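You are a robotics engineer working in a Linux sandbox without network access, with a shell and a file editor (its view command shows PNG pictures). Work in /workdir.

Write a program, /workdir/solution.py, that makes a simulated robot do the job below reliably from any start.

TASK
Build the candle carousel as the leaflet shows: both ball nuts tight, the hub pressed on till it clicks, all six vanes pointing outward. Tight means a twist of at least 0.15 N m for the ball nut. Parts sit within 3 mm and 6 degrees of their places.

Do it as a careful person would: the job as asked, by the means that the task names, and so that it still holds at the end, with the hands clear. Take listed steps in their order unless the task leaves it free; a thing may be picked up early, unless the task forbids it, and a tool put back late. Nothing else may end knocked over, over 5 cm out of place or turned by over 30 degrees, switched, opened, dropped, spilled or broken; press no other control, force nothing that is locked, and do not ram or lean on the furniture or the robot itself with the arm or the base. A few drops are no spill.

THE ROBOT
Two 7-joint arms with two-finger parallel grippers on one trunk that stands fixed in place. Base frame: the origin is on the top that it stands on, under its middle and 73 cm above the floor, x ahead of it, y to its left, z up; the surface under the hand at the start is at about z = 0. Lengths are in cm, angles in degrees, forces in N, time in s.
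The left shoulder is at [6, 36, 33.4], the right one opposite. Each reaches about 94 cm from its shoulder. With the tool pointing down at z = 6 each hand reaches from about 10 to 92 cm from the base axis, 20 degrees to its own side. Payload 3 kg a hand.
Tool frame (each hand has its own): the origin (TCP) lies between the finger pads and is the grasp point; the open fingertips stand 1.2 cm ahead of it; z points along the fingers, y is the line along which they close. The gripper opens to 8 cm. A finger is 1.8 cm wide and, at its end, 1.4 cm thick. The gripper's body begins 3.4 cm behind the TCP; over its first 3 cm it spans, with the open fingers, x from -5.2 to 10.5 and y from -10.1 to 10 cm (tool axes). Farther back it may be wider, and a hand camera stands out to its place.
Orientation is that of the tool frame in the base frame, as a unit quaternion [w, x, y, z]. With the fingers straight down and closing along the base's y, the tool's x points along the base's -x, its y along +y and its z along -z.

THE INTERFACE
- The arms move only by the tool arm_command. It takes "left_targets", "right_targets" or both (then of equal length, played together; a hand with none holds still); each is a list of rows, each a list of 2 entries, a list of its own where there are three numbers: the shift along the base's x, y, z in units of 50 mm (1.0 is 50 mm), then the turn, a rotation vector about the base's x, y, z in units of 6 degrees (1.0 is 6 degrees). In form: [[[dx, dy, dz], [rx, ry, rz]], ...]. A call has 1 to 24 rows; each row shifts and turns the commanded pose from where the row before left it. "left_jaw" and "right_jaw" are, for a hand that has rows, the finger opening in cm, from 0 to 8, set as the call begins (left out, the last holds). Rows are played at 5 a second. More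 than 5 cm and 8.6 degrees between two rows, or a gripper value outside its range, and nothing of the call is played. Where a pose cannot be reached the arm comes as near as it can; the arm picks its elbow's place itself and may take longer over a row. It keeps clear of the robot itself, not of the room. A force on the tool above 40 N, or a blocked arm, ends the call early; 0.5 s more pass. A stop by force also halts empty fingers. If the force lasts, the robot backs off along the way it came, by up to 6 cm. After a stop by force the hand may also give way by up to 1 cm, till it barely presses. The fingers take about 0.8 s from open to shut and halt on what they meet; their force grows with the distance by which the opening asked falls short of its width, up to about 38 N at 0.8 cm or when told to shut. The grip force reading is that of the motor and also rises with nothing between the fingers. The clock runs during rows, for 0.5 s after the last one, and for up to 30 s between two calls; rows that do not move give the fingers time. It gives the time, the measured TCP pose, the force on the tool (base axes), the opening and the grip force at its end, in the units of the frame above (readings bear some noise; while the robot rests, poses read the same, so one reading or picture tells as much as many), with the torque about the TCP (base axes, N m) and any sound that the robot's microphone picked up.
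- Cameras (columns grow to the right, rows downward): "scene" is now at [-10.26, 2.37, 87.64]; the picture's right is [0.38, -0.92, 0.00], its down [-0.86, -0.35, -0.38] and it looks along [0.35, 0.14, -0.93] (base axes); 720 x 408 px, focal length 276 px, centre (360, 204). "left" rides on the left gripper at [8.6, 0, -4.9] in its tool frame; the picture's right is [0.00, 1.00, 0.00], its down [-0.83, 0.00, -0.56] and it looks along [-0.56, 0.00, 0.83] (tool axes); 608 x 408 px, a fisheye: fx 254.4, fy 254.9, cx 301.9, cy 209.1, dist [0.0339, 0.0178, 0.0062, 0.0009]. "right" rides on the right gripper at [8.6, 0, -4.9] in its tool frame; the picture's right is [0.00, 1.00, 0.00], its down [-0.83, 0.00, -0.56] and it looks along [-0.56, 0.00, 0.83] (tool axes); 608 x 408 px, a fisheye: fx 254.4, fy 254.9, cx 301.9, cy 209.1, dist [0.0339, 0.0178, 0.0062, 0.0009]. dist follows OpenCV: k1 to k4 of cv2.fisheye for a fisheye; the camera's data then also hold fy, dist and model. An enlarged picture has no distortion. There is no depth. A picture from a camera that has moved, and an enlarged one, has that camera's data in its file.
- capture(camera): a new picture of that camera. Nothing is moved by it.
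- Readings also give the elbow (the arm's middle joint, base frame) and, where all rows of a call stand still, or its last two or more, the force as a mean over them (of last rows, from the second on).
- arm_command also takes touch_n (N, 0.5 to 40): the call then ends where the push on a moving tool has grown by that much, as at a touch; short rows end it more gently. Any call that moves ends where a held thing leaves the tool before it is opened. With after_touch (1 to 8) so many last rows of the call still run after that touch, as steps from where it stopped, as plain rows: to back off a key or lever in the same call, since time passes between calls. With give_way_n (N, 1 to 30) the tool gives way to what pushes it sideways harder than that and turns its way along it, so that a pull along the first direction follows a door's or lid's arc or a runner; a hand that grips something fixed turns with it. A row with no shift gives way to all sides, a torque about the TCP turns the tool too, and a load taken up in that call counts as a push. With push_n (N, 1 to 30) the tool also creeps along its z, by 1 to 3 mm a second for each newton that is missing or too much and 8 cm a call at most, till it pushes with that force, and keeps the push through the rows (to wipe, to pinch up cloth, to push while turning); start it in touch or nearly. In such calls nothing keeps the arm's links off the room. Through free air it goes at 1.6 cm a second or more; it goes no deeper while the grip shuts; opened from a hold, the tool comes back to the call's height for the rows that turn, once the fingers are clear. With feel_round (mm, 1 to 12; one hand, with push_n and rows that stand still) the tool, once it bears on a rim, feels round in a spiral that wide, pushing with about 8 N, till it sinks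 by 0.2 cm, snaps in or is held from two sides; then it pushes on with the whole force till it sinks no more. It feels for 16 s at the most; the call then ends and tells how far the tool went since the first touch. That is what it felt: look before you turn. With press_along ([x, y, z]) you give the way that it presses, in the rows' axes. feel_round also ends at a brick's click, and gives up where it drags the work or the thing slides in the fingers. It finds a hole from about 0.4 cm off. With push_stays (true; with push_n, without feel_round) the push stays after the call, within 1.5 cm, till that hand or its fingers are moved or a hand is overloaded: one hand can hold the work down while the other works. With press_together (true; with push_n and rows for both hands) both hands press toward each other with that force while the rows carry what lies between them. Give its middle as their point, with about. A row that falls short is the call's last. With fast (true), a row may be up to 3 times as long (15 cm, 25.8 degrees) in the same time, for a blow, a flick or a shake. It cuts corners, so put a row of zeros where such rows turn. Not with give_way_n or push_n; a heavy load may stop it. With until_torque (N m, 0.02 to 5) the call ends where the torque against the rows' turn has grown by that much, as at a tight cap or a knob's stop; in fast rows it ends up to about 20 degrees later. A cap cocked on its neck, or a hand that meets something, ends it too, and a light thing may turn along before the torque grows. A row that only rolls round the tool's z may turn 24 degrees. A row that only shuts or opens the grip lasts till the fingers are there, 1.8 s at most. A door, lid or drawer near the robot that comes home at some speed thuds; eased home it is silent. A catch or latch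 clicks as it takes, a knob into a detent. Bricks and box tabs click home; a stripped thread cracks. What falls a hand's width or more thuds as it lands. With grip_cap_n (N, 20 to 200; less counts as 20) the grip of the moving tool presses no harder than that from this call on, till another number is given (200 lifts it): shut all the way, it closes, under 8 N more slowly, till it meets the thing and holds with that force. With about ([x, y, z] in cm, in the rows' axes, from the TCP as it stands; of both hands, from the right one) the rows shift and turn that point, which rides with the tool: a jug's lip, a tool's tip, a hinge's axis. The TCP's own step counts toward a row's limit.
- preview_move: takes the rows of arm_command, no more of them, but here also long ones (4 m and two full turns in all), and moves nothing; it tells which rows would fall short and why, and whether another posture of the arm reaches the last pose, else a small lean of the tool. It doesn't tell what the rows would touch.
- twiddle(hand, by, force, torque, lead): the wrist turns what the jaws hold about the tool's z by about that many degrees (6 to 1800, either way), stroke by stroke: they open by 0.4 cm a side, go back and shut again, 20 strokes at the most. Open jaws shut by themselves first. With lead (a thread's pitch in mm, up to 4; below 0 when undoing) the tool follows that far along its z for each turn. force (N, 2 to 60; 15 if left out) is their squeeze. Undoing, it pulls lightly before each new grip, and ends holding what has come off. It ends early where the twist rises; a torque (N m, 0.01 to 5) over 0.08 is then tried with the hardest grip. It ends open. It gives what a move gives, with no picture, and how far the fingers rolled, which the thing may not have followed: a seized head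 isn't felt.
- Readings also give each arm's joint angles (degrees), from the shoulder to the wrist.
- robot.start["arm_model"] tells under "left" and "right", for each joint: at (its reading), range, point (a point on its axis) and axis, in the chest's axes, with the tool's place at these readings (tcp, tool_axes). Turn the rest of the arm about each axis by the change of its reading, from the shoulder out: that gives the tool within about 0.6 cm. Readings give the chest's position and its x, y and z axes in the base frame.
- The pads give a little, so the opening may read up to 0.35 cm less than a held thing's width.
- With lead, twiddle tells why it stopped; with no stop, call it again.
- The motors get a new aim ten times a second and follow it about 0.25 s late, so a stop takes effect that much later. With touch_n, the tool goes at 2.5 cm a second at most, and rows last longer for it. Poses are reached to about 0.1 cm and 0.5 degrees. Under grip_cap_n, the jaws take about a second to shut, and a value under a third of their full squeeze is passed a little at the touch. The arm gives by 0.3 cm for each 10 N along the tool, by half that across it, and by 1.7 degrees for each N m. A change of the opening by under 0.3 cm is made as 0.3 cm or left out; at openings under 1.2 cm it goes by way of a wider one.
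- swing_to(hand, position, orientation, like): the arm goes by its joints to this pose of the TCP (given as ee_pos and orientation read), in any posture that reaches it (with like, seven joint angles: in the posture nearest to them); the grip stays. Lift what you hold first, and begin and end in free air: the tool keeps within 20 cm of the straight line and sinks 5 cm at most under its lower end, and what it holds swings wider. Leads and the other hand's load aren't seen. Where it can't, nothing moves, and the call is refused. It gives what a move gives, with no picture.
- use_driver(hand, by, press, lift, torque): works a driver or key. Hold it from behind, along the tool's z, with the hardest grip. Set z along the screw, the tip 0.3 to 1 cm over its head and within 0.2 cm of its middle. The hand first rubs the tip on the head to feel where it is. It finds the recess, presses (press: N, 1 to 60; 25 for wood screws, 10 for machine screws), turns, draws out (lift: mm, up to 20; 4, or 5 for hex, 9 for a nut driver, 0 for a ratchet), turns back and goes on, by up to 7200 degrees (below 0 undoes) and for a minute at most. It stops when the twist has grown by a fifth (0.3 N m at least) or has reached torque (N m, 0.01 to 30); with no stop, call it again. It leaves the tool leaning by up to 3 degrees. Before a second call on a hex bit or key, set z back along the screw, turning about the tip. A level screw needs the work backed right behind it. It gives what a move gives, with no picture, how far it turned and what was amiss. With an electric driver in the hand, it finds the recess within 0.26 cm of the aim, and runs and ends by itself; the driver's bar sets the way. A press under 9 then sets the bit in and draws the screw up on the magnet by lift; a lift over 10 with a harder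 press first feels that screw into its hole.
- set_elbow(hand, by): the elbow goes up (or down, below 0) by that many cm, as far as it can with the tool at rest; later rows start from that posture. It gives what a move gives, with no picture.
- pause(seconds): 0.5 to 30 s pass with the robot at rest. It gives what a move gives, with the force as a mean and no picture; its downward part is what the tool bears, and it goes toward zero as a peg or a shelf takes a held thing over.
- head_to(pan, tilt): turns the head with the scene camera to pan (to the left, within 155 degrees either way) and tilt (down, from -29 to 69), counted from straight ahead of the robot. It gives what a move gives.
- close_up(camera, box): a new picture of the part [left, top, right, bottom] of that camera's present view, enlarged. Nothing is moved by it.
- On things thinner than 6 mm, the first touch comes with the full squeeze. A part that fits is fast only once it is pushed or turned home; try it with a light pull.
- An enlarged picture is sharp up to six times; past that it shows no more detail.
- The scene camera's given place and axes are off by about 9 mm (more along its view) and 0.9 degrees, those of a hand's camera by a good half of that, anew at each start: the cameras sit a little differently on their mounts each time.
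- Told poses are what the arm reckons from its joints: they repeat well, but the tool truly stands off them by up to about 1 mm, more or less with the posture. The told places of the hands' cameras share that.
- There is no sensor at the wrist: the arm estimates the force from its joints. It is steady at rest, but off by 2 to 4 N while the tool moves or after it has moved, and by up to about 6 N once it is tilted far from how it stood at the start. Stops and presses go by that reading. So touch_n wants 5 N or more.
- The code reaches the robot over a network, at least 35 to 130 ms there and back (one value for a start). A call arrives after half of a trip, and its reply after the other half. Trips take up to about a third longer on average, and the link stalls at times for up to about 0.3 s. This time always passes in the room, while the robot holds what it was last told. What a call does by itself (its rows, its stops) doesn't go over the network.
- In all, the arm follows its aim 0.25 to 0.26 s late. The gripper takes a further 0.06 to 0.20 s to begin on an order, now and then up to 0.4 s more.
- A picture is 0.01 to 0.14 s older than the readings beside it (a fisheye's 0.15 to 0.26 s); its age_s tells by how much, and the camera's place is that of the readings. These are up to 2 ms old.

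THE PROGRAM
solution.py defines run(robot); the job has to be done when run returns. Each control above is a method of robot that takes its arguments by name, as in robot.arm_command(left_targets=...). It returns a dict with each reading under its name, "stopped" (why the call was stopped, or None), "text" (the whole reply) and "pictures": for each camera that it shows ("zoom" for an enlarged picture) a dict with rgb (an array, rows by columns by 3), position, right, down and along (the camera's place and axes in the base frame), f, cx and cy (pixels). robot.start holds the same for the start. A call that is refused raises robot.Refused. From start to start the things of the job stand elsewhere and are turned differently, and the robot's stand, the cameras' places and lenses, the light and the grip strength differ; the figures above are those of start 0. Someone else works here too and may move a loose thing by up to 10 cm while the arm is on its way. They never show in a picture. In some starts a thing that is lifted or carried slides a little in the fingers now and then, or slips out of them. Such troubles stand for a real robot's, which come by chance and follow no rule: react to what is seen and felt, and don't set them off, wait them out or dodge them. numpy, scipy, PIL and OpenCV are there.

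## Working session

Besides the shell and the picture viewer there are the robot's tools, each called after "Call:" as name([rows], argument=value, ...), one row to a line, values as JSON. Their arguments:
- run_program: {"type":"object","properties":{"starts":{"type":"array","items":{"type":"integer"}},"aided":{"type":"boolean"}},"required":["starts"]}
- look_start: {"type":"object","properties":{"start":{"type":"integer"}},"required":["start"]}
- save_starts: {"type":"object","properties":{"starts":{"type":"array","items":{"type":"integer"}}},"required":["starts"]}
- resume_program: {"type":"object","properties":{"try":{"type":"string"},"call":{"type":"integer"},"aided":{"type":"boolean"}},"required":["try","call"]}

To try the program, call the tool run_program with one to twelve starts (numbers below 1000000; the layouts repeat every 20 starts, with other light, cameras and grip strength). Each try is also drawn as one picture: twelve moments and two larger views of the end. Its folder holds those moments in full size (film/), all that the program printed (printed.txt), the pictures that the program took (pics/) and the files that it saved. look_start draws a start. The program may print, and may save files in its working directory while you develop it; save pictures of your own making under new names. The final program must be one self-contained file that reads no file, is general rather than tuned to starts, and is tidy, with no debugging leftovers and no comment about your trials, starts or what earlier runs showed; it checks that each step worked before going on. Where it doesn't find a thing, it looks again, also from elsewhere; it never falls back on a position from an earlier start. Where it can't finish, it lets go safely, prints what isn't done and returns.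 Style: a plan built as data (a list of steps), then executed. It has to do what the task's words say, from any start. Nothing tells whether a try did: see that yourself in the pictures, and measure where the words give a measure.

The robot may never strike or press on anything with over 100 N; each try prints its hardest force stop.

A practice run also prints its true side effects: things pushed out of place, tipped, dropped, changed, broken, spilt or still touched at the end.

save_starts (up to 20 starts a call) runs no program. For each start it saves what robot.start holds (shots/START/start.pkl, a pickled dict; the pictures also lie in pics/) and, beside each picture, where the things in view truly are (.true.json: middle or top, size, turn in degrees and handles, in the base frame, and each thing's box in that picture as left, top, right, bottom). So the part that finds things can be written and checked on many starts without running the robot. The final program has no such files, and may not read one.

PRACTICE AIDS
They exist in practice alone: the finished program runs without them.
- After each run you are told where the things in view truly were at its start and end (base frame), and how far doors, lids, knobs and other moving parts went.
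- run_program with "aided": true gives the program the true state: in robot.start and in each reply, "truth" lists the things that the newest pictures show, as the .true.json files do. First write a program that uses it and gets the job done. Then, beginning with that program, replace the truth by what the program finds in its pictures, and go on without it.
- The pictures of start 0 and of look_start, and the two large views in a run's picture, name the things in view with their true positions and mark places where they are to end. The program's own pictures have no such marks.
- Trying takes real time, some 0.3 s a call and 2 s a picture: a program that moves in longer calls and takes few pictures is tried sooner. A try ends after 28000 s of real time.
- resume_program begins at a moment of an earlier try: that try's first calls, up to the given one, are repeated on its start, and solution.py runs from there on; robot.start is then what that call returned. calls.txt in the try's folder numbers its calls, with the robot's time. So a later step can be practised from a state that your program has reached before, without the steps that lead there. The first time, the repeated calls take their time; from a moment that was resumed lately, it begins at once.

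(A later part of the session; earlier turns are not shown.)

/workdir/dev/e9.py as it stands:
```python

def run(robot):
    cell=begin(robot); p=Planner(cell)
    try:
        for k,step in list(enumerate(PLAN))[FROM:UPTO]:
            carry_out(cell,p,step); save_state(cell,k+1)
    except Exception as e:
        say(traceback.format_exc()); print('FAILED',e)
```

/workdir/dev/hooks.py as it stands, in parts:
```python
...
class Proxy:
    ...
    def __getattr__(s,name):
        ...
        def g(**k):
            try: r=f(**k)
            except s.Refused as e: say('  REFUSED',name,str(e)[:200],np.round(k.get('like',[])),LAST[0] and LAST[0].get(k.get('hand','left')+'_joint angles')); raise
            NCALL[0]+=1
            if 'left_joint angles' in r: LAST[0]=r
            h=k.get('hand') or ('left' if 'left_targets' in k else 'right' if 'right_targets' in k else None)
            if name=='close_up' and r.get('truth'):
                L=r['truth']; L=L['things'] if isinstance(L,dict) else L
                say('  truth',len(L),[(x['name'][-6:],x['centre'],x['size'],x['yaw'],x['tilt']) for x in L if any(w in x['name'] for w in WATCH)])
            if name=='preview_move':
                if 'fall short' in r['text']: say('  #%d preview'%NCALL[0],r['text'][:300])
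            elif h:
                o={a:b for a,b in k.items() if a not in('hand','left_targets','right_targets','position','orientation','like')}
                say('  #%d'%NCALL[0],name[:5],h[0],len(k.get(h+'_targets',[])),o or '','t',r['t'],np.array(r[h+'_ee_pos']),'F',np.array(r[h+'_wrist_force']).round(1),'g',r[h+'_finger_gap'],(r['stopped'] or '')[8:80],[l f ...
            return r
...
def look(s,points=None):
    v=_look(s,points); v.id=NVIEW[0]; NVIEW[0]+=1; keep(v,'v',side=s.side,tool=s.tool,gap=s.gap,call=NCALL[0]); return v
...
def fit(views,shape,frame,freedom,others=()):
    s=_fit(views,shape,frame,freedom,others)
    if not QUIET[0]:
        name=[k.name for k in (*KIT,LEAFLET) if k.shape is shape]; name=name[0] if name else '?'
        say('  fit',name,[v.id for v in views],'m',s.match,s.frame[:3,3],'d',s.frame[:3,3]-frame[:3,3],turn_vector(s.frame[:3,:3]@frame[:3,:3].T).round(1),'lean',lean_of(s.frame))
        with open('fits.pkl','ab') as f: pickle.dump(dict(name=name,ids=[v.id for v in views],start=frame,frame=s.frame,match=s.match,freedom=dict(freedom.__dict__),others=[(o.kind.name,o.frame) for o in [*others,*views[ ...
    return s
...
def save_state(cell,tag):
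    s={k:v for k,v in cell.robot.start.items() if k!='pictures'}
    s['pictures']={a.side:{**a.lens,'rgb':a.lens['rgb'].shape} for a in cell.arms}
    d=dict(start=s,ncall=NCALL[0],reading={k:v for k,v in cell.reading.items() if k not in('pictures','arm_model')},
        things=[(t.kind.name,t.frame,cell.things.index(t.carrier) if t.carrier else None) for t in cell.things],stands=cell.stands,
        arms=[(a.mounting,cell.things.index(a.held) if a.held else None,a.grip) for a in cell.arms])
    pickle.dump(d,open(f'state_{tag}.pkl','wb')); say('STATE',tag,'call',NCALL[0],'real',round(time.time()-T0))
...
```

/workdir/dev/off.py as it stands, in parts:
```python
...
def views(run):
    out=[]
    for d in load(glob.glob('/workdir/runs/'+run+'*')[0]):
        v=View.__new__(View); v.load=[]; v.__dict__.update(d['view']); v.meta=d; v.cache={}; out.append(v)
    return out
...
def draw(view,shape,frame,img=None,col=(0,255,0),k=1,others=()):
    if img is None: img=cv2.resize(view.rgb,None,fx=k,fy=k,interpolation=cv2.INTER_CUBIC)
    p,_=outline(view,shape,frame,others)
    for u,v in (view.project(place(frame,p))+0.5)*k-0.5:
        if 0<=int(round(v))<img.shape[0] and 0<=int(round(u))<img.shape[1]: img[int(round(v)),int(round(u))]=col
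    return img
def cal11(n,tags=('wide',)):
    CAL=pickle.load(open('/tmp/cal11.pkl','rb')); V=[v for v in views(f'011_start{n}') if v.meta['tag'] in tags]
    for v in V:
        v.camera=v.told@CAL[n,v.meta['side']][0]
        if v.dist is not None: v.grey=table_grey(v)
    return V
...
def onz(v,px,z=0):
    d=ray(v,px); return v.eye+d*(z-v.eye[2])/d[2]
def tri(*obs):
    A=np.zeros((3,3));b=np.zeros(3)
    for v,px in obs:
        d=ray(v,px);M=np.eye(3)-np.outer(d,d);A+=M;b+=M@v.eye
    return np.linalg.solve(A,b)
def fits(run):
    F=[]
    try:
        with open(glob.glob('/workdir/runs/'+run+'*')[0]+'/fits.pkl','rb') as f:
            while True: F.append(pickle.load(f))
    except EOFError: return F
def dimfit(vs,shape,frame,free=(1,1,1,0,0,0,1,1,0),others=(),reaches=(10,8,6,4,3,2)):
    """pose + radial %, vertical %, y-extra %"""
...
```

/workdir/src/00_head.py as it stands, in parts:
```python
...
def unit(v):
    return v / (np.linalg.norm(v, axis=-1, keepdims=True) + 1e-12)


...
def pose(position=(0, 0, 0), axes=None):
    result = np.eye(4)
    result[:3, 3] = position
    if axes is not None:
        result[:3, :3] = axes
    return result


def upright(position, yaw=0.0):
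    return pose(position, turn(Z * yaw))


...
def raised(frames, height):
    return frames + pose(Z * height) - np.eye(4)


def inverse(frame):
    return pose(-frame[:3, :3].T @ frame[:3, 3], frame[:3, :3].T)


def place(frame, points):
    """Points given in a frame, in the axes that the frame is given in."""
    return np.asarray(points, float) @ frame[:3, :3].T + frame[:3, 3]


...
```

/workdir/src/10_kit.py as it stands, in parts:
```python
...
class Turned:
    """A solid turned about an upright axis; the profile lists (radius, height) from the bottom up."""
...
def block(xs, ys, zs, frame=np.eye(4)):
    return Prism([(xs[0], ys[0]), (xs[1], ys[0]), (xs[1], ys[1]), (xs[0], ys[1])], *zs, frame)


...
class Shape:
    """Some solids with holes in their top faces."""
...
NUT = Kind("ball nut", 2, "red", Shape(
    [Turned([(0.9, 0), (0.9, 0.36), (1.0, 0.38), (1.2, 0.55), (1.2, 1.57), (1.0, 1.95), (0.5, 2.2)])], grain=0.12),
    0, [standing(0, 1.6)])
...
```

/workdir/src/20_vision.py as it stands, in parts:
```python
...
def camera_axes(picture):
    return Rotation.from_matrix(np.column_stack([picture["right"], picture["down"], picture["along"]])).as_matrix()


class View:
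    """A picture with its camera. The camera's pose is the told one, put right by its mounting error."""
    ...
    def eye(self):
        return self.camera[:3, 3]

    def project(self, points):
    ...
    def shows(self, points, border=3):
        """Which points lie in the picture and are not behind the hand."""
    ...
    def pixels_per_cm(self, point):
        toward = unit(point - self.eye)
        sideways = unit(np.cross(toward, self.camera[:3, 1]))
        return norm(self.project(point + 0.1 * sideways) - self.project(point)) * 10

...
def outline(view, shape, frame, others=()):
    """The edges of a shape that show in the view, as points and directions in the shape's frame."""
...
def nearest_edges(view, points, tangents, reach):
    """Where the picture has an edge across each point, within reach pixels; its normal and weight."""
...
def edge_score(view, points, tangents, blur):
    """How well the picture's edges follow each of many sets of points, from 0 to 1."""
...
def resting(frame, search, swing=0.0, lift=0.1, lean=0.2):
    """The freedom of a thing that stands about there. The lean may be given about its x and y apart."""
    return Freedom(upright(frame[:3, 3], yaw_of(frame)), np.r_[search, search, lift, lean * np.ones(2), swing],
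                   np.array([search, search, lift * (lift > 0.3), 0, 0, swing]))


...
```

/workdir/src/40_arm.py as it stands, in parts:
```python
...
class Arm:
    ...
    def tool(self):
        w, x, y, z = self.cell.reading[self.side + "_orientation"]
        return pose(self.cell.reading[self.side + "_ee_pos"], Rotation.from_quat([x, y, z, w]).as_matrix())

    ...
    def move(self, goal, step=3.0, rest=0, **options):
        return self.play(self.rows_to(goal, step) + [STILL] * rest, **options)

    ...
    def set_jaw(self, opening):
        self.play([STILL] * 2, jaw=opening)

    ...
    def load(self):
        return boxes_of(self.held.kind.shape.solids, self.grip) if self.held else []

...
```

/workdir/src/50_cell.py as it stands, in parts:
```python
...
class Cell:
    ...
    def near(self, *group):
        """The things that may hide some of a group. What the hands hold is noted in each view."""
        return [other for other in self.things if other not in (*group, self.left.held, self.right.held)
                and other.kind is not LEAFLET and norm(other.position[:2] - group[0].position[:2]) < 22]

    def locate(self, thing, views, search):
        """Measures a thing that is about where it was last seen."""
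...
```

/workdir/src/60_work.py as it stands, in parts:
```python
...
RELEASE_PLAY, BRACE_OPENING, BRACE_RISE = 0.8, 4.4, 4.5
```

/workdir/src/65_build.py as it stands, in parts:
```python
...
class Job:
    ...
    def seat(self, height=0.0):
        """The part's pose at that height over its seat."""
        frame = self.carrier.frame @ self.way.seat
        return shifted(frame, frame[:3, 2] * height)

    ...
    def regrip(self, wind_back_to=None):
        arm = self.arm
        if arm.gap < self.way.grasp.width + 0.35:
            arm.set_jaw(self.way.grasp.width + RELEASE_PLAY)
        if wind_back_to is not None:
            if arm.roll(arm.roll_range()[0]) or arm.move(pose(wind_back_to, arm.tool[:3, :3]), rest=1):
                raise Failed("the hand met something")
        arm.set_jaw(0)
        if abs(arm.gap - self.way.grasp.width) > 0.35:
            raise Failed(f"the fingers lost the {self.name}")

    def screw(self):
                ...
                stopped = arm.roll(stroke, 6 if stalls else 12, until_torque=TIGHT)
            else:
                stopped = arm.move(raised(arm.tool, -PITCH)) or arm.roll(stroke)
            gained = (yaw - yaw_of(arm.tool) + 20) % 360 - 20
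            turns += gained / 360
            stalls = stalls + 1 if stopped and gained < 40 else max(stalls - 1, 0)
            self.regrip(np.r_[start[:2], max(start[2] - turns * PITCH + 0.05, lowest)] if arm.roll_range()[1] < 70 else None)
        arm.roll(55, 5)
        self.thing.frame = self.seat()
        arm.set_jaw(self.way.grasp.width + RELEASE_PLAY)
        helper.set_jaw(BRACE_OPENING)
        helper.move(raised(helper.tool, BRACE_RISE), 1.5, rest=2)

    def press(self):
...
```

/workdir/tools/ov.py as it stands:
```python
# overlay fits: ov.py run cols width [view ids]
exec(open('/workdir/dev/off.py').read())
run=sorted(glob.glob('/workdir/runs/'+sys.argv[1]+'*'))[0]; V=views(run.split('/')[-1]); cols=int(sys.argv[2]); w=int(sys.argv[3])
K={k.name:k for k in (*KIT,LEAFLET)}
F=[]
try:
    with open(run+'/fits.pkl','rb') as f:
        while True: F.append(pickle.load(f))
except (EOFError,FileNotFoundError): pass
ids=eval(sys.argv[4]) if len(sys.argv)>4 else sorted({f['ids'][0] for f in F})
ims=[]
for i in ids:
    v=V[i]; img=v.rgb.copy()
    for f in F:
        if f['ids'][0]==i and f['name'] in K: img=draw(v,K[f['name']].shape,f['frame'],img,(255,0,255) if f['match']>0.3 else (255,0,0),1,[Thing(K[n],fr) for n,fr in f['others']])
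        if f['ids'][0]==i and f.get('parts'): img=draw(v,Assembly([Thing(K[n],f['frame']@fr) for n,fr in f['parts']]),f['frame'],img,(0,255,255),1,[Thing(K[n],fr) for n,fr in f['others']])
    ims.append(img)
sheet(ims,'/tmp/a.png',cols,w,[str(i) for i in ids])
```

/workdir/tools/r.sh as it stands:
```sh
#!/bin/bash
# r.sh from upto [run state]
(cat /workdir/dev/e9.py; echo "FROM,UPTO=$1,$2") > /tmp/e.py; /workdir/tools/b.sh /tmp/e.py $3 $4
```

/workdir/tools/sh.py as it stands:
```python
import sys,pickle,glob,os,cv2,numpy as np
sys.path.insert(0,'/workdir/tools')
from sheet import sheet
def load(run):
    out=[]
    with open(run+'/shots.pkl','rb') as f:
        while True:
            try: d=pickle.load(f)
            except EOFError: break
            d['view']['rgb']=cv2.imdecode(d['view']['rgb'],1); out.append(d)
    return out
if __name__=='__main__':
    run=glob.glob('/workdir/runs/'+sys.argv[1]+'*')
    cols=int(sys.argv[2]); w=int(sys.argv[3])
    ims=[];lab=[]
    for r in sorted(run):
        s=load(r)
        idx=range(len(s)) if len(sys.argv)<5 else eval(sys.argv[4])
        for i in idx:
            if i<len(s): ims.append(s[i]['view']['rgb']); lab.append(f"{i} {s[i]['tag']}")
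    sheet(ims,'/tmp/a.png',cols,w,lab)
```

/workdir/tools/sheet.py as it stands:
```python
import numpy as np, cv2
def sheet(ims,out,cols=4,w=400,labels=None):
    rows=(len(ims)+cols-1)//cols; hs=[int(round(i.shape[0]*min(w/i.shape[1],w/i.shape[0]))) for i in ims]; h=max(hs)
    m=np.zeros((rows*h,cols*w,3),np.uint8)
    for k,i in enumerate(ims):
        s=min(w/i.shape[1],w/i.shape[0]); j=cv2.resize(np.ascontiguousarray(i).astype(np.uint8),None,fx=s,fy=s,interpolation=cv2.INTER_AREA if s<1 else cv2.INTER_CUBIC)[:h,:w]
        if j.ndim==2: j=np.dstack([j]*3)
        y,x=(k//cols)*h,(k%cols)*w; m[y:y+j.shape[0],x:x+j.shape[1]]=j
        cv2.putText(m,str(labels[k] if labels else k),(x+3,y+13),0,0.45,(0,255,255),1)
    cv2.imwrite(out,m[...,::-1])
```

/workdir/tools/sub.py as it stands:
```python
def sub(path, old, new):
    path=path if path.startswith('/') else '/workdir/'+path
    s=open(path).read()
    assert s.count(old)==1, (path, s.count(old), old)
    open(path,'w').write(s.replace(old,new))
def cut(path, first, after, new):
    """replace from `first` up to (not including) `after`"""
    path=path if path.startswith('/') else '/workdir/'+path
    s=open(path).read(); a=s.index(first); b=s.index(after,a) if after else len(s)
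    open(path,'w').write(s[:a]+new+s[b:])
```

View /tmp/a.png

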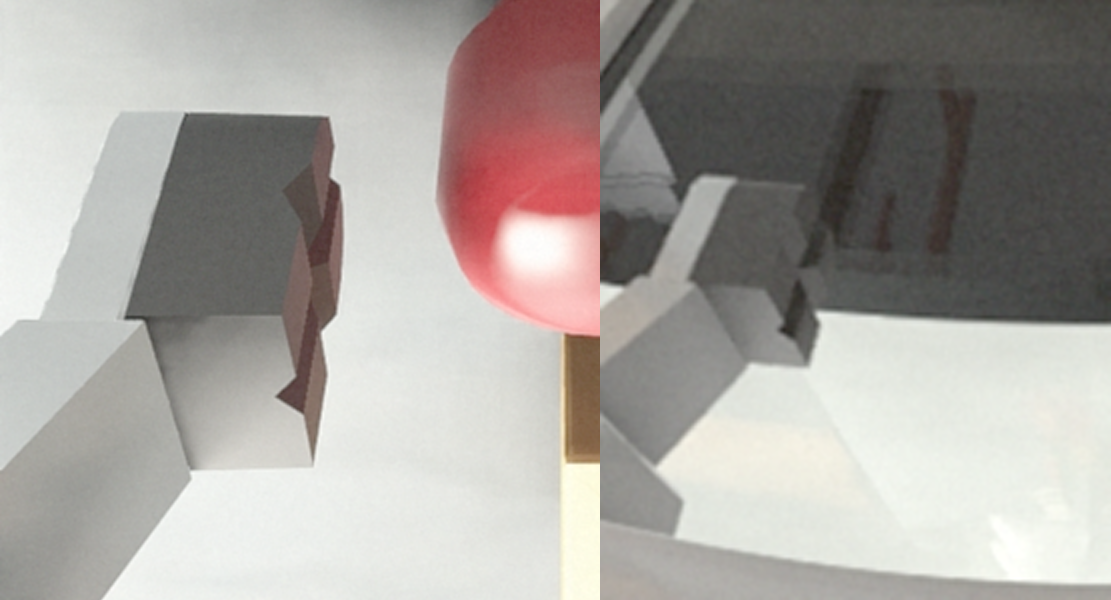

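```bash
cd /workdir; cat > /tmp/n.py <<'EOF'
exec(open('/workdir/dev/off.py').read())
from scipy.optimize import least_squares
import copy
def lines(d,g):
    xn,xf,zt,zr,yb,yi=d; P=[];T=[]
    for s in (1,-1):
        def L(a,b):
            a=np.array(a)*(1,s,1); b=np.array(b)*(1,s,1); p=a+np.linspace(0,1,8)[:,None]*(b-a); P.append(p); T.append(np.tile(unit(b-a),(8,1)))
        h=g/2
        L((xn,h+0.15,zt),(xn,h+1.3,zt)); L((xn,h+0.15,zr),(xn,h+0.8,zr)); L((xf,h+0.1,zr),(xf,h+0.7,zr)); L((xn,h+yb,zr+0.15),(xn,h+yb,zt-0.15))
    return np.vstack(P),np.vstack(T)
def solve(vs,gaps,d,free=(0,1,2)):
    x=np.zeros(9); x[3:]=d; free=list(free)
    W=lambda x,g: lines(x[3:],g)[0]+x[:3]
    # coarse
    best=None
    G=np.array(list(itertools.product(*[np.arange(-0.9,0.91,0.08)]*3)))
    sc=sum(edge_score(v,lines(d,g)[0]+G[:,None],np.broadcast_to(lines(d,g)[1],(len(G),64,3)),1.5) for v,g in list(zip(vs,gaps))[:2])
    x[:3]=G[sc.argmax()]
    for reach in (4,3,2,2):
        fd=[(v,g,*nearest_edges(v,W(x,g),lines(d,g)[1],reach*(1 if v.dist is not None else 2))) for v,g in zip(vs,gaps)]
        def res(z):
            y=x.copy(); y[free]=z
            return np.concatenate([np.sum((v.project(W(y,g))-px)*n,1)*np.sqrt(w) for v,g,px,n,w in fd])
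        r=least_squares(res,x[free],loss='cauchy',f_scale=0.4); x[free]=r.x
    return x,np.median(abs(r.fun)),r.fun.reshape(len(vs),8,8).mean((0,2))
D=np.array([0.9,-0.9,1.2,-0.6,1.0,0])
if __name__=='__main__':
  R=[]
  for n in range(20):
    s=pickle.load(open(f'/workdir/shots/{n}/start.pkl','rb'))
    for side in ('left','right'):
        p=s['pictures'][side]; w,x,y,z=s[side+'_orientation']; T=pose(s[side+'_ee_pos'],Rotation.from_quat([x,y,z,w]).as_matrix())
        v=View(p,inverse(T)@pose(p['position'],camera_axes(p)),np.eye(4))
        x,m,e=solve([v],[s[side+'_finger_gap']],D); R.append(np.r_[x[:3],m,e])
  R=np.array(R); print(np.median(R,0)); print(R.mean(0)); print(R.std(0)); print(R[:12,:4])
EOF
python3 /tmp/n.py
```

```text
[-0.14  0.14  0.28  0.19  0.03  0.01  0.04 -0.04  0.03  0.01  0.11  0.02]
[-0.16  0.08  0.21  0.19  0.17 -0.03 -0.04 -0.04  0.01  0.02  0.18  0.02]
[0.45 0.36 0.51 0.07 0.51 0.4  0.5  0.09 0.26 0.32 0.38 0.08]
[[ 0.29  0.23 -0.12  0.19]
 [-0.03  0.35  0.73  0.27]
 [-0.39 -0.66 -0.81  0.16]
 [-0.69  0.44  0.78  0.26]
 [ 0.01 -0.14  0.03  0.09]
 [ 0.22  0.19 -0.39  0.19]
 [ 0.04 -0.26  0.13  0.12]
 [ 0.45  0.33  0.21  0.19]
 [ 0.57  0.44  0.61  0.12]
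 [-0.67 -0.12  0.09  0.29]
 [-0.05 -0.08  0.16  0.05]
 [ 0.19  0.35 -0.45  0.3 ]]
```

```bash
cd /workdir; ls /tmp/cal11.pkl; sed -i '/^if __name__/,$d' /tmp/n.py; cp /tmp/n.py dev/pads.py; cat > /tmp/n2.py <<'EOF'
exec(open('/workdir/dev/pads.py').read())
def intool(v,mounting=None):
    u=copy.copy(v); u.camera=inverse(v.meta['tool'])@(v.camera if mounting is None else v.told@mounting); return u
print(views('011_start1')[0].meta.keys())
CAL=pickle.load(open('/tmp/cal11.pkl','rb'))
for n in (1,3,4,5):
    V=views(f'011_start{n}')
    for side in ('left','right'):
        vs=[v for v in V if v.meta['side']==side and v.dist is not None]
        x,m,e=solve([intool(v,CAL[n,side][0]) for v in vs],[8.0]*len(vs),D); print(n,side,len(vs),x[:3],round(m,2),e.round(1))
for run in ('015_start3','015_start4','018','021','029','034','019'):
    V=views(run)
    for side in ('left','right'):
      for wide in (True,False):
        vs=[v for v in V if v.meta['side']==side and (v.dist is not None)==wide and 2<v.meta['gap']<7.9 and v.shows(place(v.meta['tool'],Z*3))][:8]
        if len(vs)>1: x,m,e=solve([intool(v) for v in vs],[v.meta['gap'] for v in vs],D); print(run,side,wide,len(vs),x[:3],round(m,2),e.round(1))
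EOF
python3 /tmp/n2.py
```

```text
/tmp/cal11.pkl
dict_keys(['tag', 'view', 'side', 'tool'])
1 left 4 [-0.06 -0.06  0.13] 0.27 [ 0.3 -0.  -0.2 -0.1 -0.2 -0.1 -0.3 -0. ]
1 right 3 [-0.22 -0.04  0.3 ] 0.38 [-0.5  0.3  0.3  0.1 -0.1 -0.3  0.1 -0.4]
3 left 4 [-0.21  0.05  0.42] 0.32 [-0.2 -0.1  0.2 -0.2 -0.2  0.1  0.1 -0. ]
3 right 3 [-0.18 -0.07  0.34] 0.27 [-0.  -0.1 -1.  -0.   0.  -0.6 -0.4  0. ]
4 left 4 [-0.9   0.55  0.64] 0.39 [ 0.3 -0.1 -0.3  0.6 -0.2 -0.1  0.1  0.1]
4 right 3 [-0.14 -0.16  0.05] 0.5 [-0.3 -0.7 -1.4  0.3 -0.1 -0.8 -0.3  0.2]
5 left 4 [-0.06 -0.07 -0.01] 0.16 [ 0.2  0.1 -0.1  0.4 -0.3  0.1  0.3 -0.2]
5 right 3 [-0.17 -0.01  0.27] 0.33 [-0.1 -0.3 -0.2 -0.   0.1 -0.6 -0.2  0. ]
015_start3 left True 8 [-0.19 -0.01  0.3 ] 0.12 [-0.1  0.  -0.1 -0.  -0.  -0.2  0.   0.1]
015_start3 left False 8 [-0.18 -0.01  0.29] 0.27 [ 0.1 -0.1 -0.1 -0.  -0.1 -0.2 -0.5 -0.1]
015_start3 right True 8 [-0.14 -0.02  0.22] 0.15 [-0.   0.   0.1  0.  -0.1 -0.2  0.3 -0. ]
015_start3 right False 8 [-0.17 -0.01  0.23] 0.21 [ 0.1 -0.1  0.3 -0.2 -0.  -0.1 -0.2  0.2]
015_start4 left True 3 [-0.2   0.05  0.35] 0.21 [-0.1  0.2  0.2 -0.1 -0.   0.2  0.1  0.2]
015_start4 left False 6 [-0.24  0.06  0.36] 0.39 [ 0.1  0.3  0.5  0.5  0.   0.8  0.3 -0.8]
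018 left True 5 [-0.23 -0.01  0.32] 0.16 [ 0.   0.1 -0.2  0.  -0.  -0.1 -0.1  0. ]
018 left False 6 [-0.21 -0.01  0.3 ] 0.22 [-0.  -0.1  0.  -0.1  0.   0.  -0.2  0.2]
018 right True 8 [-0.19 -0.01  0.25] 0.17 [ 0.1 -0.   0.  -0.1 -0.1 -0.  -0.1  0. ]
018 right False 8 [-0.22 -0.01  0.01] 0.22 [-0.1  0.2 -0.1  0.2 -0.3  0.1 -0.1 -0.2]
021 left True 5 [-0.23 -0.01  0.32] 0.16 [ 0.   0.1 -0.2  0.   0.  -0.3 -0.   0. ]
021 left False 8 [-0.24 -0.01  0.08] 0.17 [-0.   0.   0.   0.  -0.  -0.  -0.  -0.1]
029 left True 2 [-0.23 -0.01  0.32] 0.14 [-0.1  0.1 -0.2  0.  -0.2 -0.2  0.   0.1]
029 left False 4 [-0.22 -0.01  0.31] 0.2 [-0.  -0.1  0.2 -0.  -0.  -0.  -0.2  0.2]
029 right True 3 [-0.18 -0.01  0.24] 0.12 [ 0.1 -0.   0.2 -0.1 -0.  -0.1  0.1  0.1]
029 right False 2 [-0.18 -0.01  0.24] 0.31 [-0.5 -0.1  0.1 -0.4  0.  -0.1 -0.1  0.2]
034 right True 8 [-0.21 -0.01  0.26] 0.15 [-0.2  0.1  0.  -0.1 -0.  -0.1  0.1  0. ]
034 right False 4 [-0.19 -0.01  0.25] 0.29 [-0.6 -0.1  0.3 -0.   0.  -0.1 -0.1  0.1]
019 left True 3 [-0.2   0.06  0.35] 0.2 [-0.   0.4  0.1  0.  -0.   0.2  0.2  0.1]
019 left False 4 [-0.22  0.07  0.35] 0.25 [ 0.2  0.2  0.1 -0.2  0.2  0.2  0.2  0. ]
```

```bash
cd /workdir; cat > /tmp/n.py <<'EOF'
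exec(open('/workdir/dev/off.py').read())
V=views('034'); U=views('035')
print('on rod',dimfit([U[9]],NUT.shape,pose((31.07,-2.09,13.5)),free=(1,1,1,0,0,0,0,0,0)),U[9].eye)
print('on rod',dimfit([U[9]],NUT.shape,pose((31.07,-2.09,13.5)),free=(0,0,1,0,0,0,1,1,0)))
for run in ('029','028'):
    W=views(run); F=fits(run); f=[f for f in F if f['name']=='ball nut'][-1]; v=W[f['ids'][0]]; T=v.meta['tool'][:3,3]
    print(run,T,v.eye,f['frame'][:3,3],dimfit([v],NUT.shape,pose((T[0],T[1],13.5)),free=(1,1,1,0,0,0,0,0,0)),dimfit([v],NUT.shape,pose((T[0],T[1],13.5)),free=(0,0,1,0,0,0,1,1,0)))
EOF
python3 /tmp/n.py; grep "fit foot" runs/029*/log.txt | cut -c1-120
```

```text
on rod (array([31.35, -2.04, 13.7 ]), array([0., 0., 0.]), array([0., 0., 0.]), np.float64(0.2589220745198553)) [39.14 -2.49 24.01]
on rod (array([31.07, -2.09, 13.46]), array([0., 0., 0.]), array([ 9.27, -5.29,  0.  ]), np.float64(0.3475496020561659))
  fit foot [3] m 0.84 [31.66  5.46 -0.02] d [0.1  0.13 0.11] [ 0.1 -0.   0.1] lean 0.09
  fit foot [4] m 0.83 [31.64  5.46 -0.04] d [-0.02 -0.   -0.01] [ 0.  -0.1 -0.1] lean 0.16
  fit foot [5] m 0.86 [31.58  5.42 -0.08] d [-0.05 -0.04 -0.05] [-0.1  0.1  0. ] lean 0.08
  fit foot [6, 5] m 0.85 [31.6   5.39 -0.09] d [ 0.01 -0.03 -0.01] [-0.   0.   0.1] lean 0.09Traceback (most recent call last):
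  File "/tmp/n.py", line 7, in <module>
    print(run,T,v.eye,f['frame'][:3,3],dimfit([v],NUT.shape,pose((T[0],T[1],13.5)),free=(1,1,1,0,0,0,0,0,0)),dimfit([v],NUT.shape,pose((T[0],T[1],13.5)),free=(0,0,1,0,0,0,1,1,0)))
                                       ~~~~~~^^^^^^^^^^^^^^^^^^^^^^^^^^^^^^^^^^^^^^^^^^^^^^^^^^^^^^^^^^^^^^^
  File "<string>", line 64, in dimfit
    return func(*args, **kwargs)
    vector_fun = VectorFunction(
        fun_wrapped,
    ...<6 lines>...
        workers=workers
    )
    self._update_fun()
    ~~~~~~~~~~~~~~~~^^
    self.f = self.fun_wrapped(xp_copy(self.x))
             ~~~~~~~~~~~~~~~~^^^^^^^^^^^^^^^^^
    return np.atleast_1d(self.fun(x))
                         ~~~~~~~~^^^
    return self.f(x, *self.args, **self.kwargs)
           ~~~~~~^^^^^^^^^^^^^^^^^^^^^^^^^^^^^^
  File "<string>", line 63, in res
ValueError: need at least one array to concatenate
```

```bash
cd /workdir; cat > /tmp/n.py <<'EOF'
exec(open('/workdir/dev/off.py').read())
from scipy.optimize import minimize
V=views('034'); U=views('035')
def mk(p):
    r0,h0,r1,h1,R,h2,r3,h3,r4,h4=p[:10]
    return Shape([Turned([(r0,0),(r0,h0),(r1,h0+0.02),(R,h1),(R,h2),(r3,h3),(r4,h4)],)],grain=0.1)
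def cost(p,show=False):
    sh=mk(p); c=[]
    for vs,fr in (([V[4],V[5],V[6]],pose((p[10],p[11],0))),([U[9]],pose((31.07,-2.09,13.5))),([U[0],U[1]],pose((p[12],p[13],0)))):
        for v in vs:
            a,t=outline(v,sh,fr); px,n,w=nearest_edges(v,place(fr,a),t,8 if v.dist is None else 3)
            e=np.sum((v.project(place(fr,a))-px)*n,1)/v.pixels_per_cm(fr[:3,3]); c.append(np.sum(w*np.log1p((e/0.02)**2))/w.sum())
    if show: print(np.round(c,2))
    return np.mean(c)
p=np.array([0.92,0.33,1.03,0.52,1.235,1.55,1.03,1.95,0.52,2.2,43.29,-5.88,33.1,-29.68]); best=cost(p,True)
for step in (0.06,0.03,0.015):
  for rep in range(4):
    moves=[np.eye(14)[k] for k in range(14)]+[np.r_[0,1,0,1,0,1,0,1,0,1,0,0,0,0]]
    for m in moves:
        for sgn in (1,-1):
            q=p+sgn*step*m
            if q[2]<q[0] or q[3]<q[1]+0.05: continue
            c=cost(q)
            if c<best: best,p=c,q; break
  print(step,round(best,3),p)
cost(p,True)
sh=mk(p)
for v,fr in ((V[4],pose((p[10],p[11],0))),(V[5],pose((p[10],p[11],0))),(V[6],pose((p[10],p[11],0))),(U[9],pose((31.07,-2.09,13.5)))):
    s=fit([v],sh,fr,resting(fr,0.3,0,0.15,0.2)); print(round(s.match,2),s.frame[:3,3]-fr[:3,3])
EOF
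python3 /tmp/n.py
```

```text
[2.17 1.37 1.89 2.2  1.78 0.87]
0.06 1.167 [  0.98   0.27   1.09   0.4    1.24   1.43   0.97   1.95   0.46   2.2   43.29  -5.94  33.28 -29.68]
0.03 0.904 [  1.04   0.27   1.12   0.4    1.24   1.46   0.97   1.92   0.43   2.2   43.29  -5.91  33.28 -29.68]
0.015 0.763 [  1.03   0.29   1.14   0.4    1.24   1.45   1.03   1.86   0.4    2.2   43.29  -5.91  33.27 -29.7 ]
[1.03 0.35 0.75 1.62 0.52 0.31]
0.97 [ 0.01 -0.04  0.01]
0.96 [-0.01 -0.    0.01]
0.84 [0.01 0.03 0.01]
0.87 [0.02 0.06 0.03]
```

```bash
cd /workdir; cat > /tmp/p.py <<'EOF'
import sys; sys.path.insert(0,'/workdir/tools')
from sub import sub, cut
W='src/60_work.py'; B='src/65_build.py'
sub('src/10_kit.py','[(0.9, 0), (0.9, 0.36), (1.0, 0.38), (1.2, 0.55), (1.2, 1.57), (1.0, 1.95), (0.5, 2.2)]','[(1.03, 0), (1.03, 0.29), (1.14, 0.31), (1.24, 0.4), (1.24, 1.45), (1.03, 1.86), (0.4, 2.2)]')
sub(B,'''        self.thing.frame = self.seat()
        arm.set_jaw(self.way.grasp.width + RELEASE_PLAY)
        helper.set_jaw(BRACE_OPENING)
        helper.move(raised(helper.tool, BRACE_RISE), 1.5, rest=2)
''','''        arm.set_jaw(self.way.grasp.width + RELEASE_PLAY)
        helper.set_jaw(BRACE_OPENING)
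        helper.move(raised(helper.tool, BRACE_RISE), 1.5, rest=2)
        self.cell.locate(self.carrier, [helper.look()], 1.0)
        self.thing.frame = self.seat()
''')
EOF
python3 /tmp/p.py; tools/r.sh 11 13 029 11
```

```text
/workdir/runs/029_start3/state_11.pkl call 486
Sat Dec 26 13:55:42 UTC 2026
```

Call:
resume_program(try="029_start3", call=486)

```text
start 3: the program ran to its end; ended at 994 s after 163 calls; force stops 0; side effects: none; picture: runs/036_start3/film.png
truly, at the start (base frame, cm): carousel foot middle [31.6, 5.5, 7.4], turned -97.0 degrees; tall tealight middle [21.9, -10.1, 1.0], turned -84.0 degrees; tall tealight middle [15.1, -13.7, 1.0], turned -111.0 degrees; tall tealight middle [17.4, -22.4, 1.0], turned -119.0 degrees; tall tealight middle [22.1, -30.4, 1.0], turned -79.0 degrees; turntable with spindle middle [42.5, -13.0, 9.3], turned -90.0 degrees; turned tree middle [39.0, -22.7, 3.5], turned -90.0 degrees; turned pillar middle [33.6, -10.8, 5.3], turned -100.0 degrees; turned tree middle [39.0, -28.3, 3.5], turned -90.0 degrees; turned pillar middle [28.9, -15.9, 5.3], turned -77.0 degrees; cross beam middle [42.0, 30.3, 0.5], turned -82.0 degrees; wooden vane middle [24.5, 39.9, 1.9], turned -90.0 degrees; wooden vane middle [29.7, 39.9, 1.9], turned -90.0 degrees; wooden vane middle [34.9, 39.9, 1.9], turned -90.0 degrees; wooden vane middle [24.5, 25.9, 1.9], turned -90.0 degrees; wooden vane middle [29.7, 25.9, 1.9], turned -90.0 degrees
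truly, at the end (base frame, cm): carousel foot middle [31.7, 5.5, 7.4], turned -97.0 degrees; tall tealight middle [38.4, 9.2, 2.2], turned -76.0 degrees; tall tealight middle [37.4, 0.5, 2.2], turned 32.0 degrees; tall tealight middle [25.0, 1.9, 2.2], turned -141.0 degrees; tall tealight middle [22.1, -30.4, 1.0], turned -79.0 degrees; turntable with spindle middle [31.7, 5.5, 9.5], turned -100.0 degrees; turned tree middle [28.8, 6.1, 5.7], turned 125.0 degrees; turned pillar middle [30.8, -2.3, 7.2], turned -107.0 degrees; turned tree middle [34.5, 5.0, 5.7], turned -40.0 degrees; turned pillar middle [32.6, 13.3, 7.2], turned -97.0 degrees; cross beam middle [31.7, 5.5, 13.0], turned 83.0 degrees; wooden vane middle [24.5, 39.9, 1.9], turned -90.0 degrees; wooden vane middle [29.7, 39.9, 1.9], turned -90.0 degrees; wooden vane middle [34.9, 39.9, 1.9], turned -90.0 degrees; wooden vane middle [24.5, 25.9, 1.9], turned -90.0 degrees; wooden vane middle [29.7, 25.9, 1.9], turned -90.0 degrees
the hub is not where it was; looking again
the fingers missed the hub; looking again
FAILED no hand can take a hub to its place
```

```bash
cd /workdir; grep -v swing runs/036*/log.txt | cut -c1-170 | awk '(NR>10 && NR<24) || /fit|found|WAY|STATE/ || NR>108' | head -64; python3 tools/ov.py 036 4 330 'range(8,16)'
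```

```text
WAY ball nut [ 33.35 -29.68  -0.09] right tilt 0.0 yaws 0 84 cost 2.16 1.25 0.0 [  -4.   20.   25.  147.  150.  -17. -131.] [ 54.  -7.  -1. 152.   0.  35. -31.] cpu 0.96
  fit ball nut [0] m 0.94 [ 33.31 -29.68  -0.04] d [-0.04 -0.    0.05] [-0. -0. -0.] lean 0.01
  fit ball nut [1, 0] m 0.9 [ 33.29 -29.69  -0.02] d [-0.03 -0.01  0.02] [ 0.  0. -0.] lean 0.03
  fit ball nut [2] m 0.71 [ 33.29 -29.7    3.54] d [-0.   -0.02  0.02] [ 0. -0.  0.] lean 0.03
  fit ball nut [2] m 0.73 [ 33.26 -29.7    3.55] d [-0.03 -0.02  0.03] [ 0.  -0.2 -0. ] lean 0.21
  fit ball nut [3] m 0.82 [30.82 -2.36 16.67] d [ 0.01  0.01 -0.01] [-0.1  0.  -0. ] lean 0.1
  fit ball nut [3] m 0.8 [30.84 -2.18 16.68] d [0.03 0.19 0.  ] [14.4 -1.5 -0. ] lean 14.51
  fit foot [3] m 0.79 [31.73  5.62 -0.03] d [0.12 0.23 0.07] [ 0.1 -0.  -0.5] lean 0.11
  #511 arm_c r 1  t 773.6 [30.87 -2.16 17.77] F [-0.6 -0.2 -0.5] g 2.51  
  #512 arm_c r 5  t 775.2 [30.88 -2.17 16.74] F [ 0.3 -0.1  0.1] g 2.51  
  fit ball nut [4] m 0.66 [30.9  -2.18 15.16] d [-0.01 -0.02  0.02] [ 0.1 -0.1  0. ] lean 0.19
  fit ball nut [4] m 0.68 [30.9  -2.19 15.16] d [-0.01 -0.03  0.02] [ 0.6 -0.4  0. ] lean 0.7
  fit foot [4, 3] m 0.77 [31.74  5.64 -0.01] d [0.   0.01 0.01] [0. 0. 0.] lean 0.13
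  #514 arm_c r 3  t 777.1 [30.8  -2.19 16.46] F [ 0.2 -1.4 -0.4] g 2.51  
  #515 arm_c r 3  t 778.3 [30.8  -2.19 16.47] F [ 0.  -1.4 -0.3] g 2.51  
  #516 arm_c r 3  t 779.5 [30.89 -2.06 16.55] F [-1.3 -2.  -2.2] g 2.51  
  fit foot [5] m 0.91 [31.72  5.48 -0.07] d [-0.02 -0.16 -0.06] [-0.1  0.   0.2] lean 0.07
  fit foot [6] m 0.9 [31.73  5.49 -0.09] d [ 0.01  0.01 -0.01] [-0.  0.  0.] lean 0.04
  fit foot [7] m 0.89 [31.7   5.45 -0.06] d [-0.03 -0.04  0.03] [-0.   0.1 -0.6] lean 0.06
  fit ball nut [8] m 0.86 [30.78 -2.19 13.51] d [-0.03  0.11  0.07] [ 0. -0. -0.] lean 0.07
STATE 12 call 603 real 826
WAY hub [ 48.69 -26.82  -0.01] right tilt 0 yaws -160 -114 cost 0.15 0.0 0.0 [  12.   14.    0.  149.   -0.   17. -188.] [  58.   -1.    0.  138.    0.   43. -188.] cpu 0
  #607 arm_c r 2 {'right_jaw': 6.6} t 934.4 [30.81 -2.19 19.23] F [-2.4 -0.7 -1.3] g 6.64  
  fit hub [9] m 0.4 [ 49.87 -27.88  -0.01] d [ 1.18 -1.07 -0.01] [-0.  -0.  -3.9] lean 0.03
  #615 arm_c r 1  t 946.2 [ 49.94 -27.89   6.91] F [-2.5  2.   0.5] g 6.64  
  #616 arm_c r 13 {'touch_n': 8} t 949.5 [ 49.79 -27.89   1.75] F [-1.2  0.3  0.5] g 6.64  
  fit hub [10, 9] m 0.29 [ 50.02 -28.11  -0.03] d [ 0.16 -0.23 -0.02] [-0.   0.  -0.3] lean 0.04
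  #618 arm_c r 2 {'right_jaw': 6.6} t 950.8 [ 49.79 -27.89   1.75] F [-1.3  0.4  0.4] g 6.64  
  #620 arm_c r 11  t 953.7 [ 49.72 -27.92  22.02] F [-0.1  1.4 -1.4] g 6.64  
  found [('hub', 49.7, -28.2, 0.0, -7, 0)]
WAY hub [ 49.72 -28.19   0.03] right tilt 0 yaws -82 -24 cost 0.16 0.0 0.0 [ 10.  15.   0. 147.   0.  18.  93.] [ 58.  -1.   0. 138.   0.  43.  82.] cpu 0.71
  #628 arm_c r 2 {'right_jaw': 6.6} t 967.6 [ 49.26 -29.06  35.37] F [-2.3  0.5 -0.6] g 6.64  
  fit hub [13] m 0.73 [ 49.63 -27.67   0.64] d [-0.09  0.52  0.6 ] [-0.  -0.   0.3] lean 0.04
  #634 arm_c r 1  t 974.7 [ 49.6  -27.68   7.49] F [-2.1 -1.5 -1.9] g 6.64  
  #635 arm_c r 13 {'touch_n': 8} t 977.9 [ 49.63 -27.68   2.41] F [-0.8 -0.6  1.9] g 6.64  
  fit hub [14, 13] m 0.36 [ 49.64 -27.69   0.55] d [ 0.01 -0.03 -0.08] [-0.  -0.  -0.3] lean 0.07
  #637 arm_c r 3  t 979.4 [ 49.67 -27.68   2.02] F [-1.1  2.4  1.8] g 6.64  
  #638 arm_c r 3  t 980.6 [ 49.66 -27.66   2.02] F [-2.2  2.2  1.4] g 6.64  
  #639 arm_c r 2 {'right_jaw': 0.0} t 982.3 [ 49.6  -27.68   1.97] F [-1.4  3.2  1.2] g 5.68  
  #640 arm_c r 2 {'right_jaw': 6.6} t 983.5 [ 49.59 -27.68   2.  ] F [-1.6  3.   0.7] g 6.59  
  #642 arm_c r 10  t 986.4 [ 49.58 -27.67  22.07] F [ 0.7  0.6 -0.3] g 6.59  
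  found [('hub', 27.4, 30.4, 0.0, -57, 0)]
Traceback (most recent call last):
  File "solution.py", line 1951, in run
    carry_out(cell,p,step); save_state(cell,k+1)
    ~~~~~~~~~^^^^^^^^^^^^^
  File "solution.py", line 1789, in carry_out
    way = way or planner.choose(step)
                 ~~~~~~~~~~~~~~^^^^^^
  File "solution.py", line 1917, in choose
    t=time.process_time(); w=_choose(s,*a,**k)
                             ~~~~~~~^^^^^^^^^^
  File "solution.py", line 1537, in choose
    raise Failed(f"no hand can take a {step.kind.name} to its place")
<run_path>.Failed: no hand can take a hub to its place
```

View /tmp/a.png

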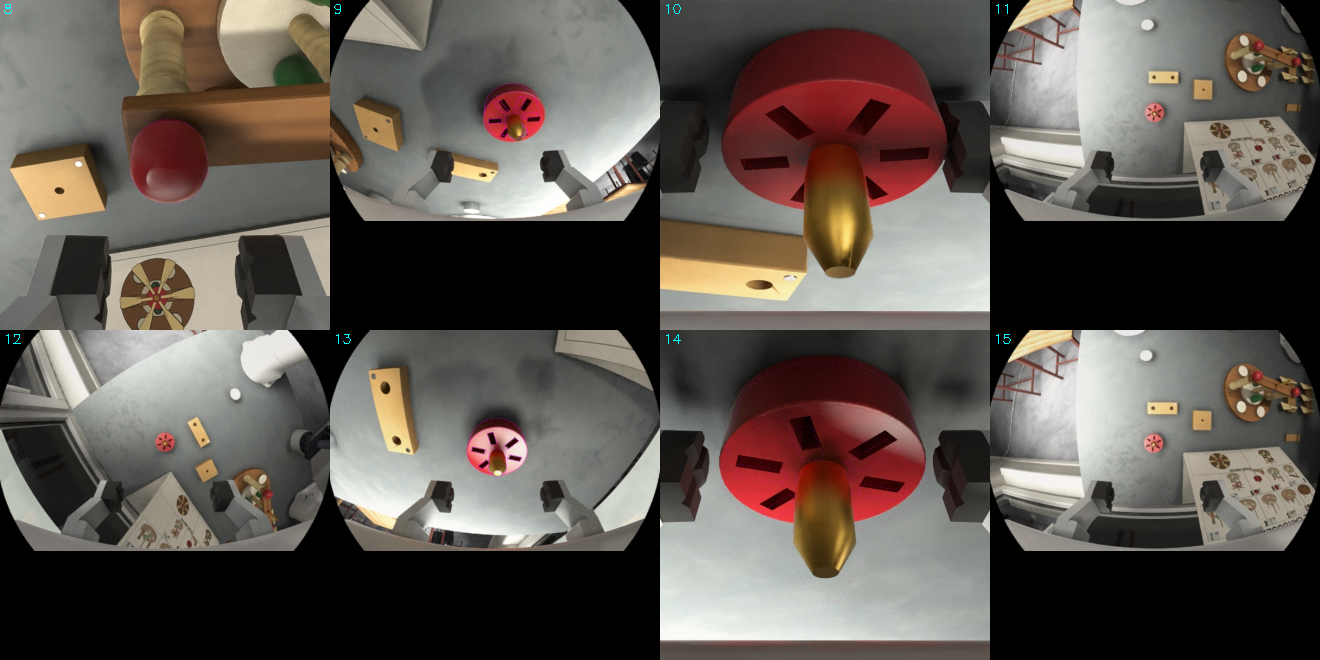

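```bash
cd /workdir; cat > dev/shapefit.py <<'EOF'
exec(open('/workdir/dev/off.py').read())
def ecost(sh,items,reach=(3,8),sig=0.02,show=False):
    c=[]
    for v,fr,*o in items:
        a,t=outline(v,sh,fr,*o); px,n,w=nearest_edges(v,place(fr,a),t,reach[v.dist is None])
        e=np.sum((v.project(place(fr,a))-px)*n,1)/v.pixels_per_cm(fr[:3,3]); c.append(np.mean(w*np.log1p((np.minimum(abs(e),5*sig)/sig)**2)+(1-w)*np.log(26)))
    if show: print(np.round(c,2))
    return np.mean(c)
def descend(cost,p,steps,moves=None,reps=4):
    p=np.array(p,float); moves=list(np.eye(len(p))) if moves is None else moves
    for step in steps:
        best=cost(p,step)
        for rep in range(reps):
            got=False
            for m in moves:
                for sgn in (1,-1):
                    q=p+sgn*step*m; c=cost(q,step)
                    if c<best: best,p,got=c,q,True; break
            if not got: break
        print(step,round(best,3),p.round(3).tolist(),flush=True)
    return p
EOF
cat > /tmp/n.py <<'EOF'
exec(open('/workdir/dev/shapefit.py').read())
V=views('036'); k=608/330
P=lambda x,y,i: ((x-660)*k,(y-330*(i==14))*k)
print('tip',tri((V[10],P(840,272,10)),(V[14],P(826,573,14))))
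s10=[(790,123),(869,117),(904,155),(765,163)]; s14=[(805,433),(879,443),(882,485),(758,464),(778,500)]
for a in s10: print(onz(V[10],P(*a,10),1.8),onz(V[10],P(*a,10),2.0))
for a in s14: print(onz(V[14],P(*a,14),1.8),onz(V[14],P(*a,14),2.0))
print(onz(V[10],P(838,28,10),0),onz(V[14],P(825,355,14),0),onz(V[10],P(838,79,10),1.8),onz(V[14],P(825,401,14),1.8))
EOF
python3 /tmp/n.py
```

```text
tip [ 49.73 -28.21   4.14]
[ 50.93 -26.75   1.8 ] [ 51.2  -26.69   2.  ]
[ 51.64 -28.42   1.8 ] [ 51.88 -28.29   2.  ]
[ 50.49 -29.81   1.8 ] [ 50.78 -29.63   2.  ]
[ 49.16 -26.52   1.8 ] [ 49.5  -26.48   2.  ]
[ 49.01 -26.47   1.8 ] [ 48.98 -26.23   2.  ]
[ 50.93 -26.6    1.8 ] [ 50.83 -26.35   2.  ]
[ 51.49 -28.4    1.8 ] [ 51.37 -28.09   2.  ]
[ 47.91 -27.89   1.8 ] [ 47.92 -27.6    2.  ]
[ 48.59 -29.58   1.8 ] [ 48.58 -29.23   2.  ]
[ 52.57 -27.48   0.  ] [ 49.39 -25.35   0.  ] [ 52.61 -27.35   1.8 ] [ 49.32 -25.3    1.8 ]
```

```bash
cd /workdir; cat > /tmp/n.py <<'EOF'
exec(open('/workdir/dev/shapefit.py').read())
V=views('036')
def mk(p):
    R,H,so,sl,sw,r0,r1,h1,r2,h2=p[:10]
    return Shape([Turned([(R,0),(R,H)]),Turned([(r0,H),(r1,h1),(r2,h2)])],[block((so-sl,so+sl),(-sw,sw),(H-1,H),upright((0,0,0),y)) for y in range(0,360,60)],grain=0.25)
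fr=lambda p: upright((p[10],p[11],p[13]),p[12]*30)
def cost(p,step,show=False): return ecost(mk(p),[(V[i],fr(p)) for i in (9,10,13,14)],(3,8 if step>0.03 else 5),max(step/2,0.015),show)
p=descend(cost,[2.87,1.75,1.87,0.55,0.2,0.6,0.7,3.4,0.3,4.15,49.72,-28.17,-7/30,0],(0.06,0.03,0.015))
cost(p,0.015,True); sh=mk(p)
for i in (9,10,13,14):
    s=fit([V[i]],sh,fr(p),resting(fr(p),0.3,1,0.15,0.2)); print(round(s.match,2),s.frame[:3,3]-fr(p)[:3,3])
ims=[]
for i in (10,14):
    v=V[i]; v.rgb=(np.clip(v.rgb/255.,0,1)**0.6*255).astype(np.uint8); ims.append(draw(v,Shape(sh.solids,sh.holes,grain=0.05),fr(p),None,(0,255,0),1))
cv2.imwrite('/tmp/a.png',np.hstack(ims)[:540,:,::-1])
EOF
python3 /tmp/n.py
```

```text
0.06 0.751 [2.87, 1.75, 1.81, 0.61, 0.26, 0.66, 0.76, 3.52, 0.3, 4.15, 49.72, -28.17, -0.233, 0.0]
0.03 1.25 [2.87, 1.75, 1.81, 0.61, 0.26, 0.66, 0.76, 3.49, 0.27, 4.15, 49.75, -28.2, -0.233, 0.0]
0.015 1.074 [2.855, 1.75, 1.795, 0.61, 0.26, 0.645, 0.775, 3.49, 0.3, 4.15, 49.735, -28.2, -0.248, -0.015]
[1.32 0.96 1.03 0.98]
0.96 [0.01 0.05 0.03]
0.68 [0.04 0.02 0.03]
0.96 [-0.01 -0.02 -0.  ]
0.74 [-0.02  0.02  0.03]
```

View /tmp/a.png

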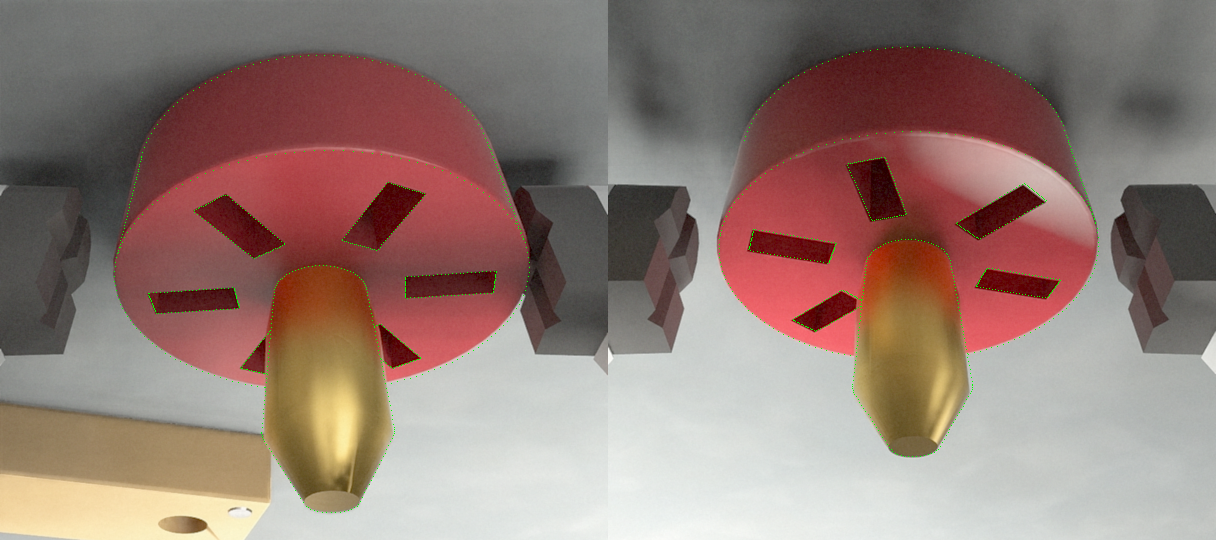

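```bash
cd /workdir; cat > /tmp/n.py <<'EOF'
exec(open('/workdir/dev/off.py').read())
import collections
S=collections.defaultdict(set)
for n in range(20):
    for f in glob.glob(f'/workdir/shots/{n}/**/*.true.json',recursive=True):
        t=json.load(open(f)); t=t['things'] if isinstance(t,dict) else t
        for x in t:
            if any(w in x['name'] for w in('hub','nut','vane','turntable','beam','pillar','tree','teal')): S[x['name']].add(tuple(x['size']))
            if n==3 and 'hub' in x['name']: print(x)
for k,v in S.items(): print(k,sorted(v)[:8])
EOF
python3 /tmp/n.py
```

```text
tall tealight [(3.8, 3.8, 1.9)]
turntable with spindle [(9.0, 9.0, 18.0)]
turned tree [(2.5, 2.5, 6.2)]
turned pillar [(2.5, 2.5, 10.5)]
cross beam [(18.6, 2.8, 1.0)]
wooden vane [(9.4, 3.2, 3.1)]
```

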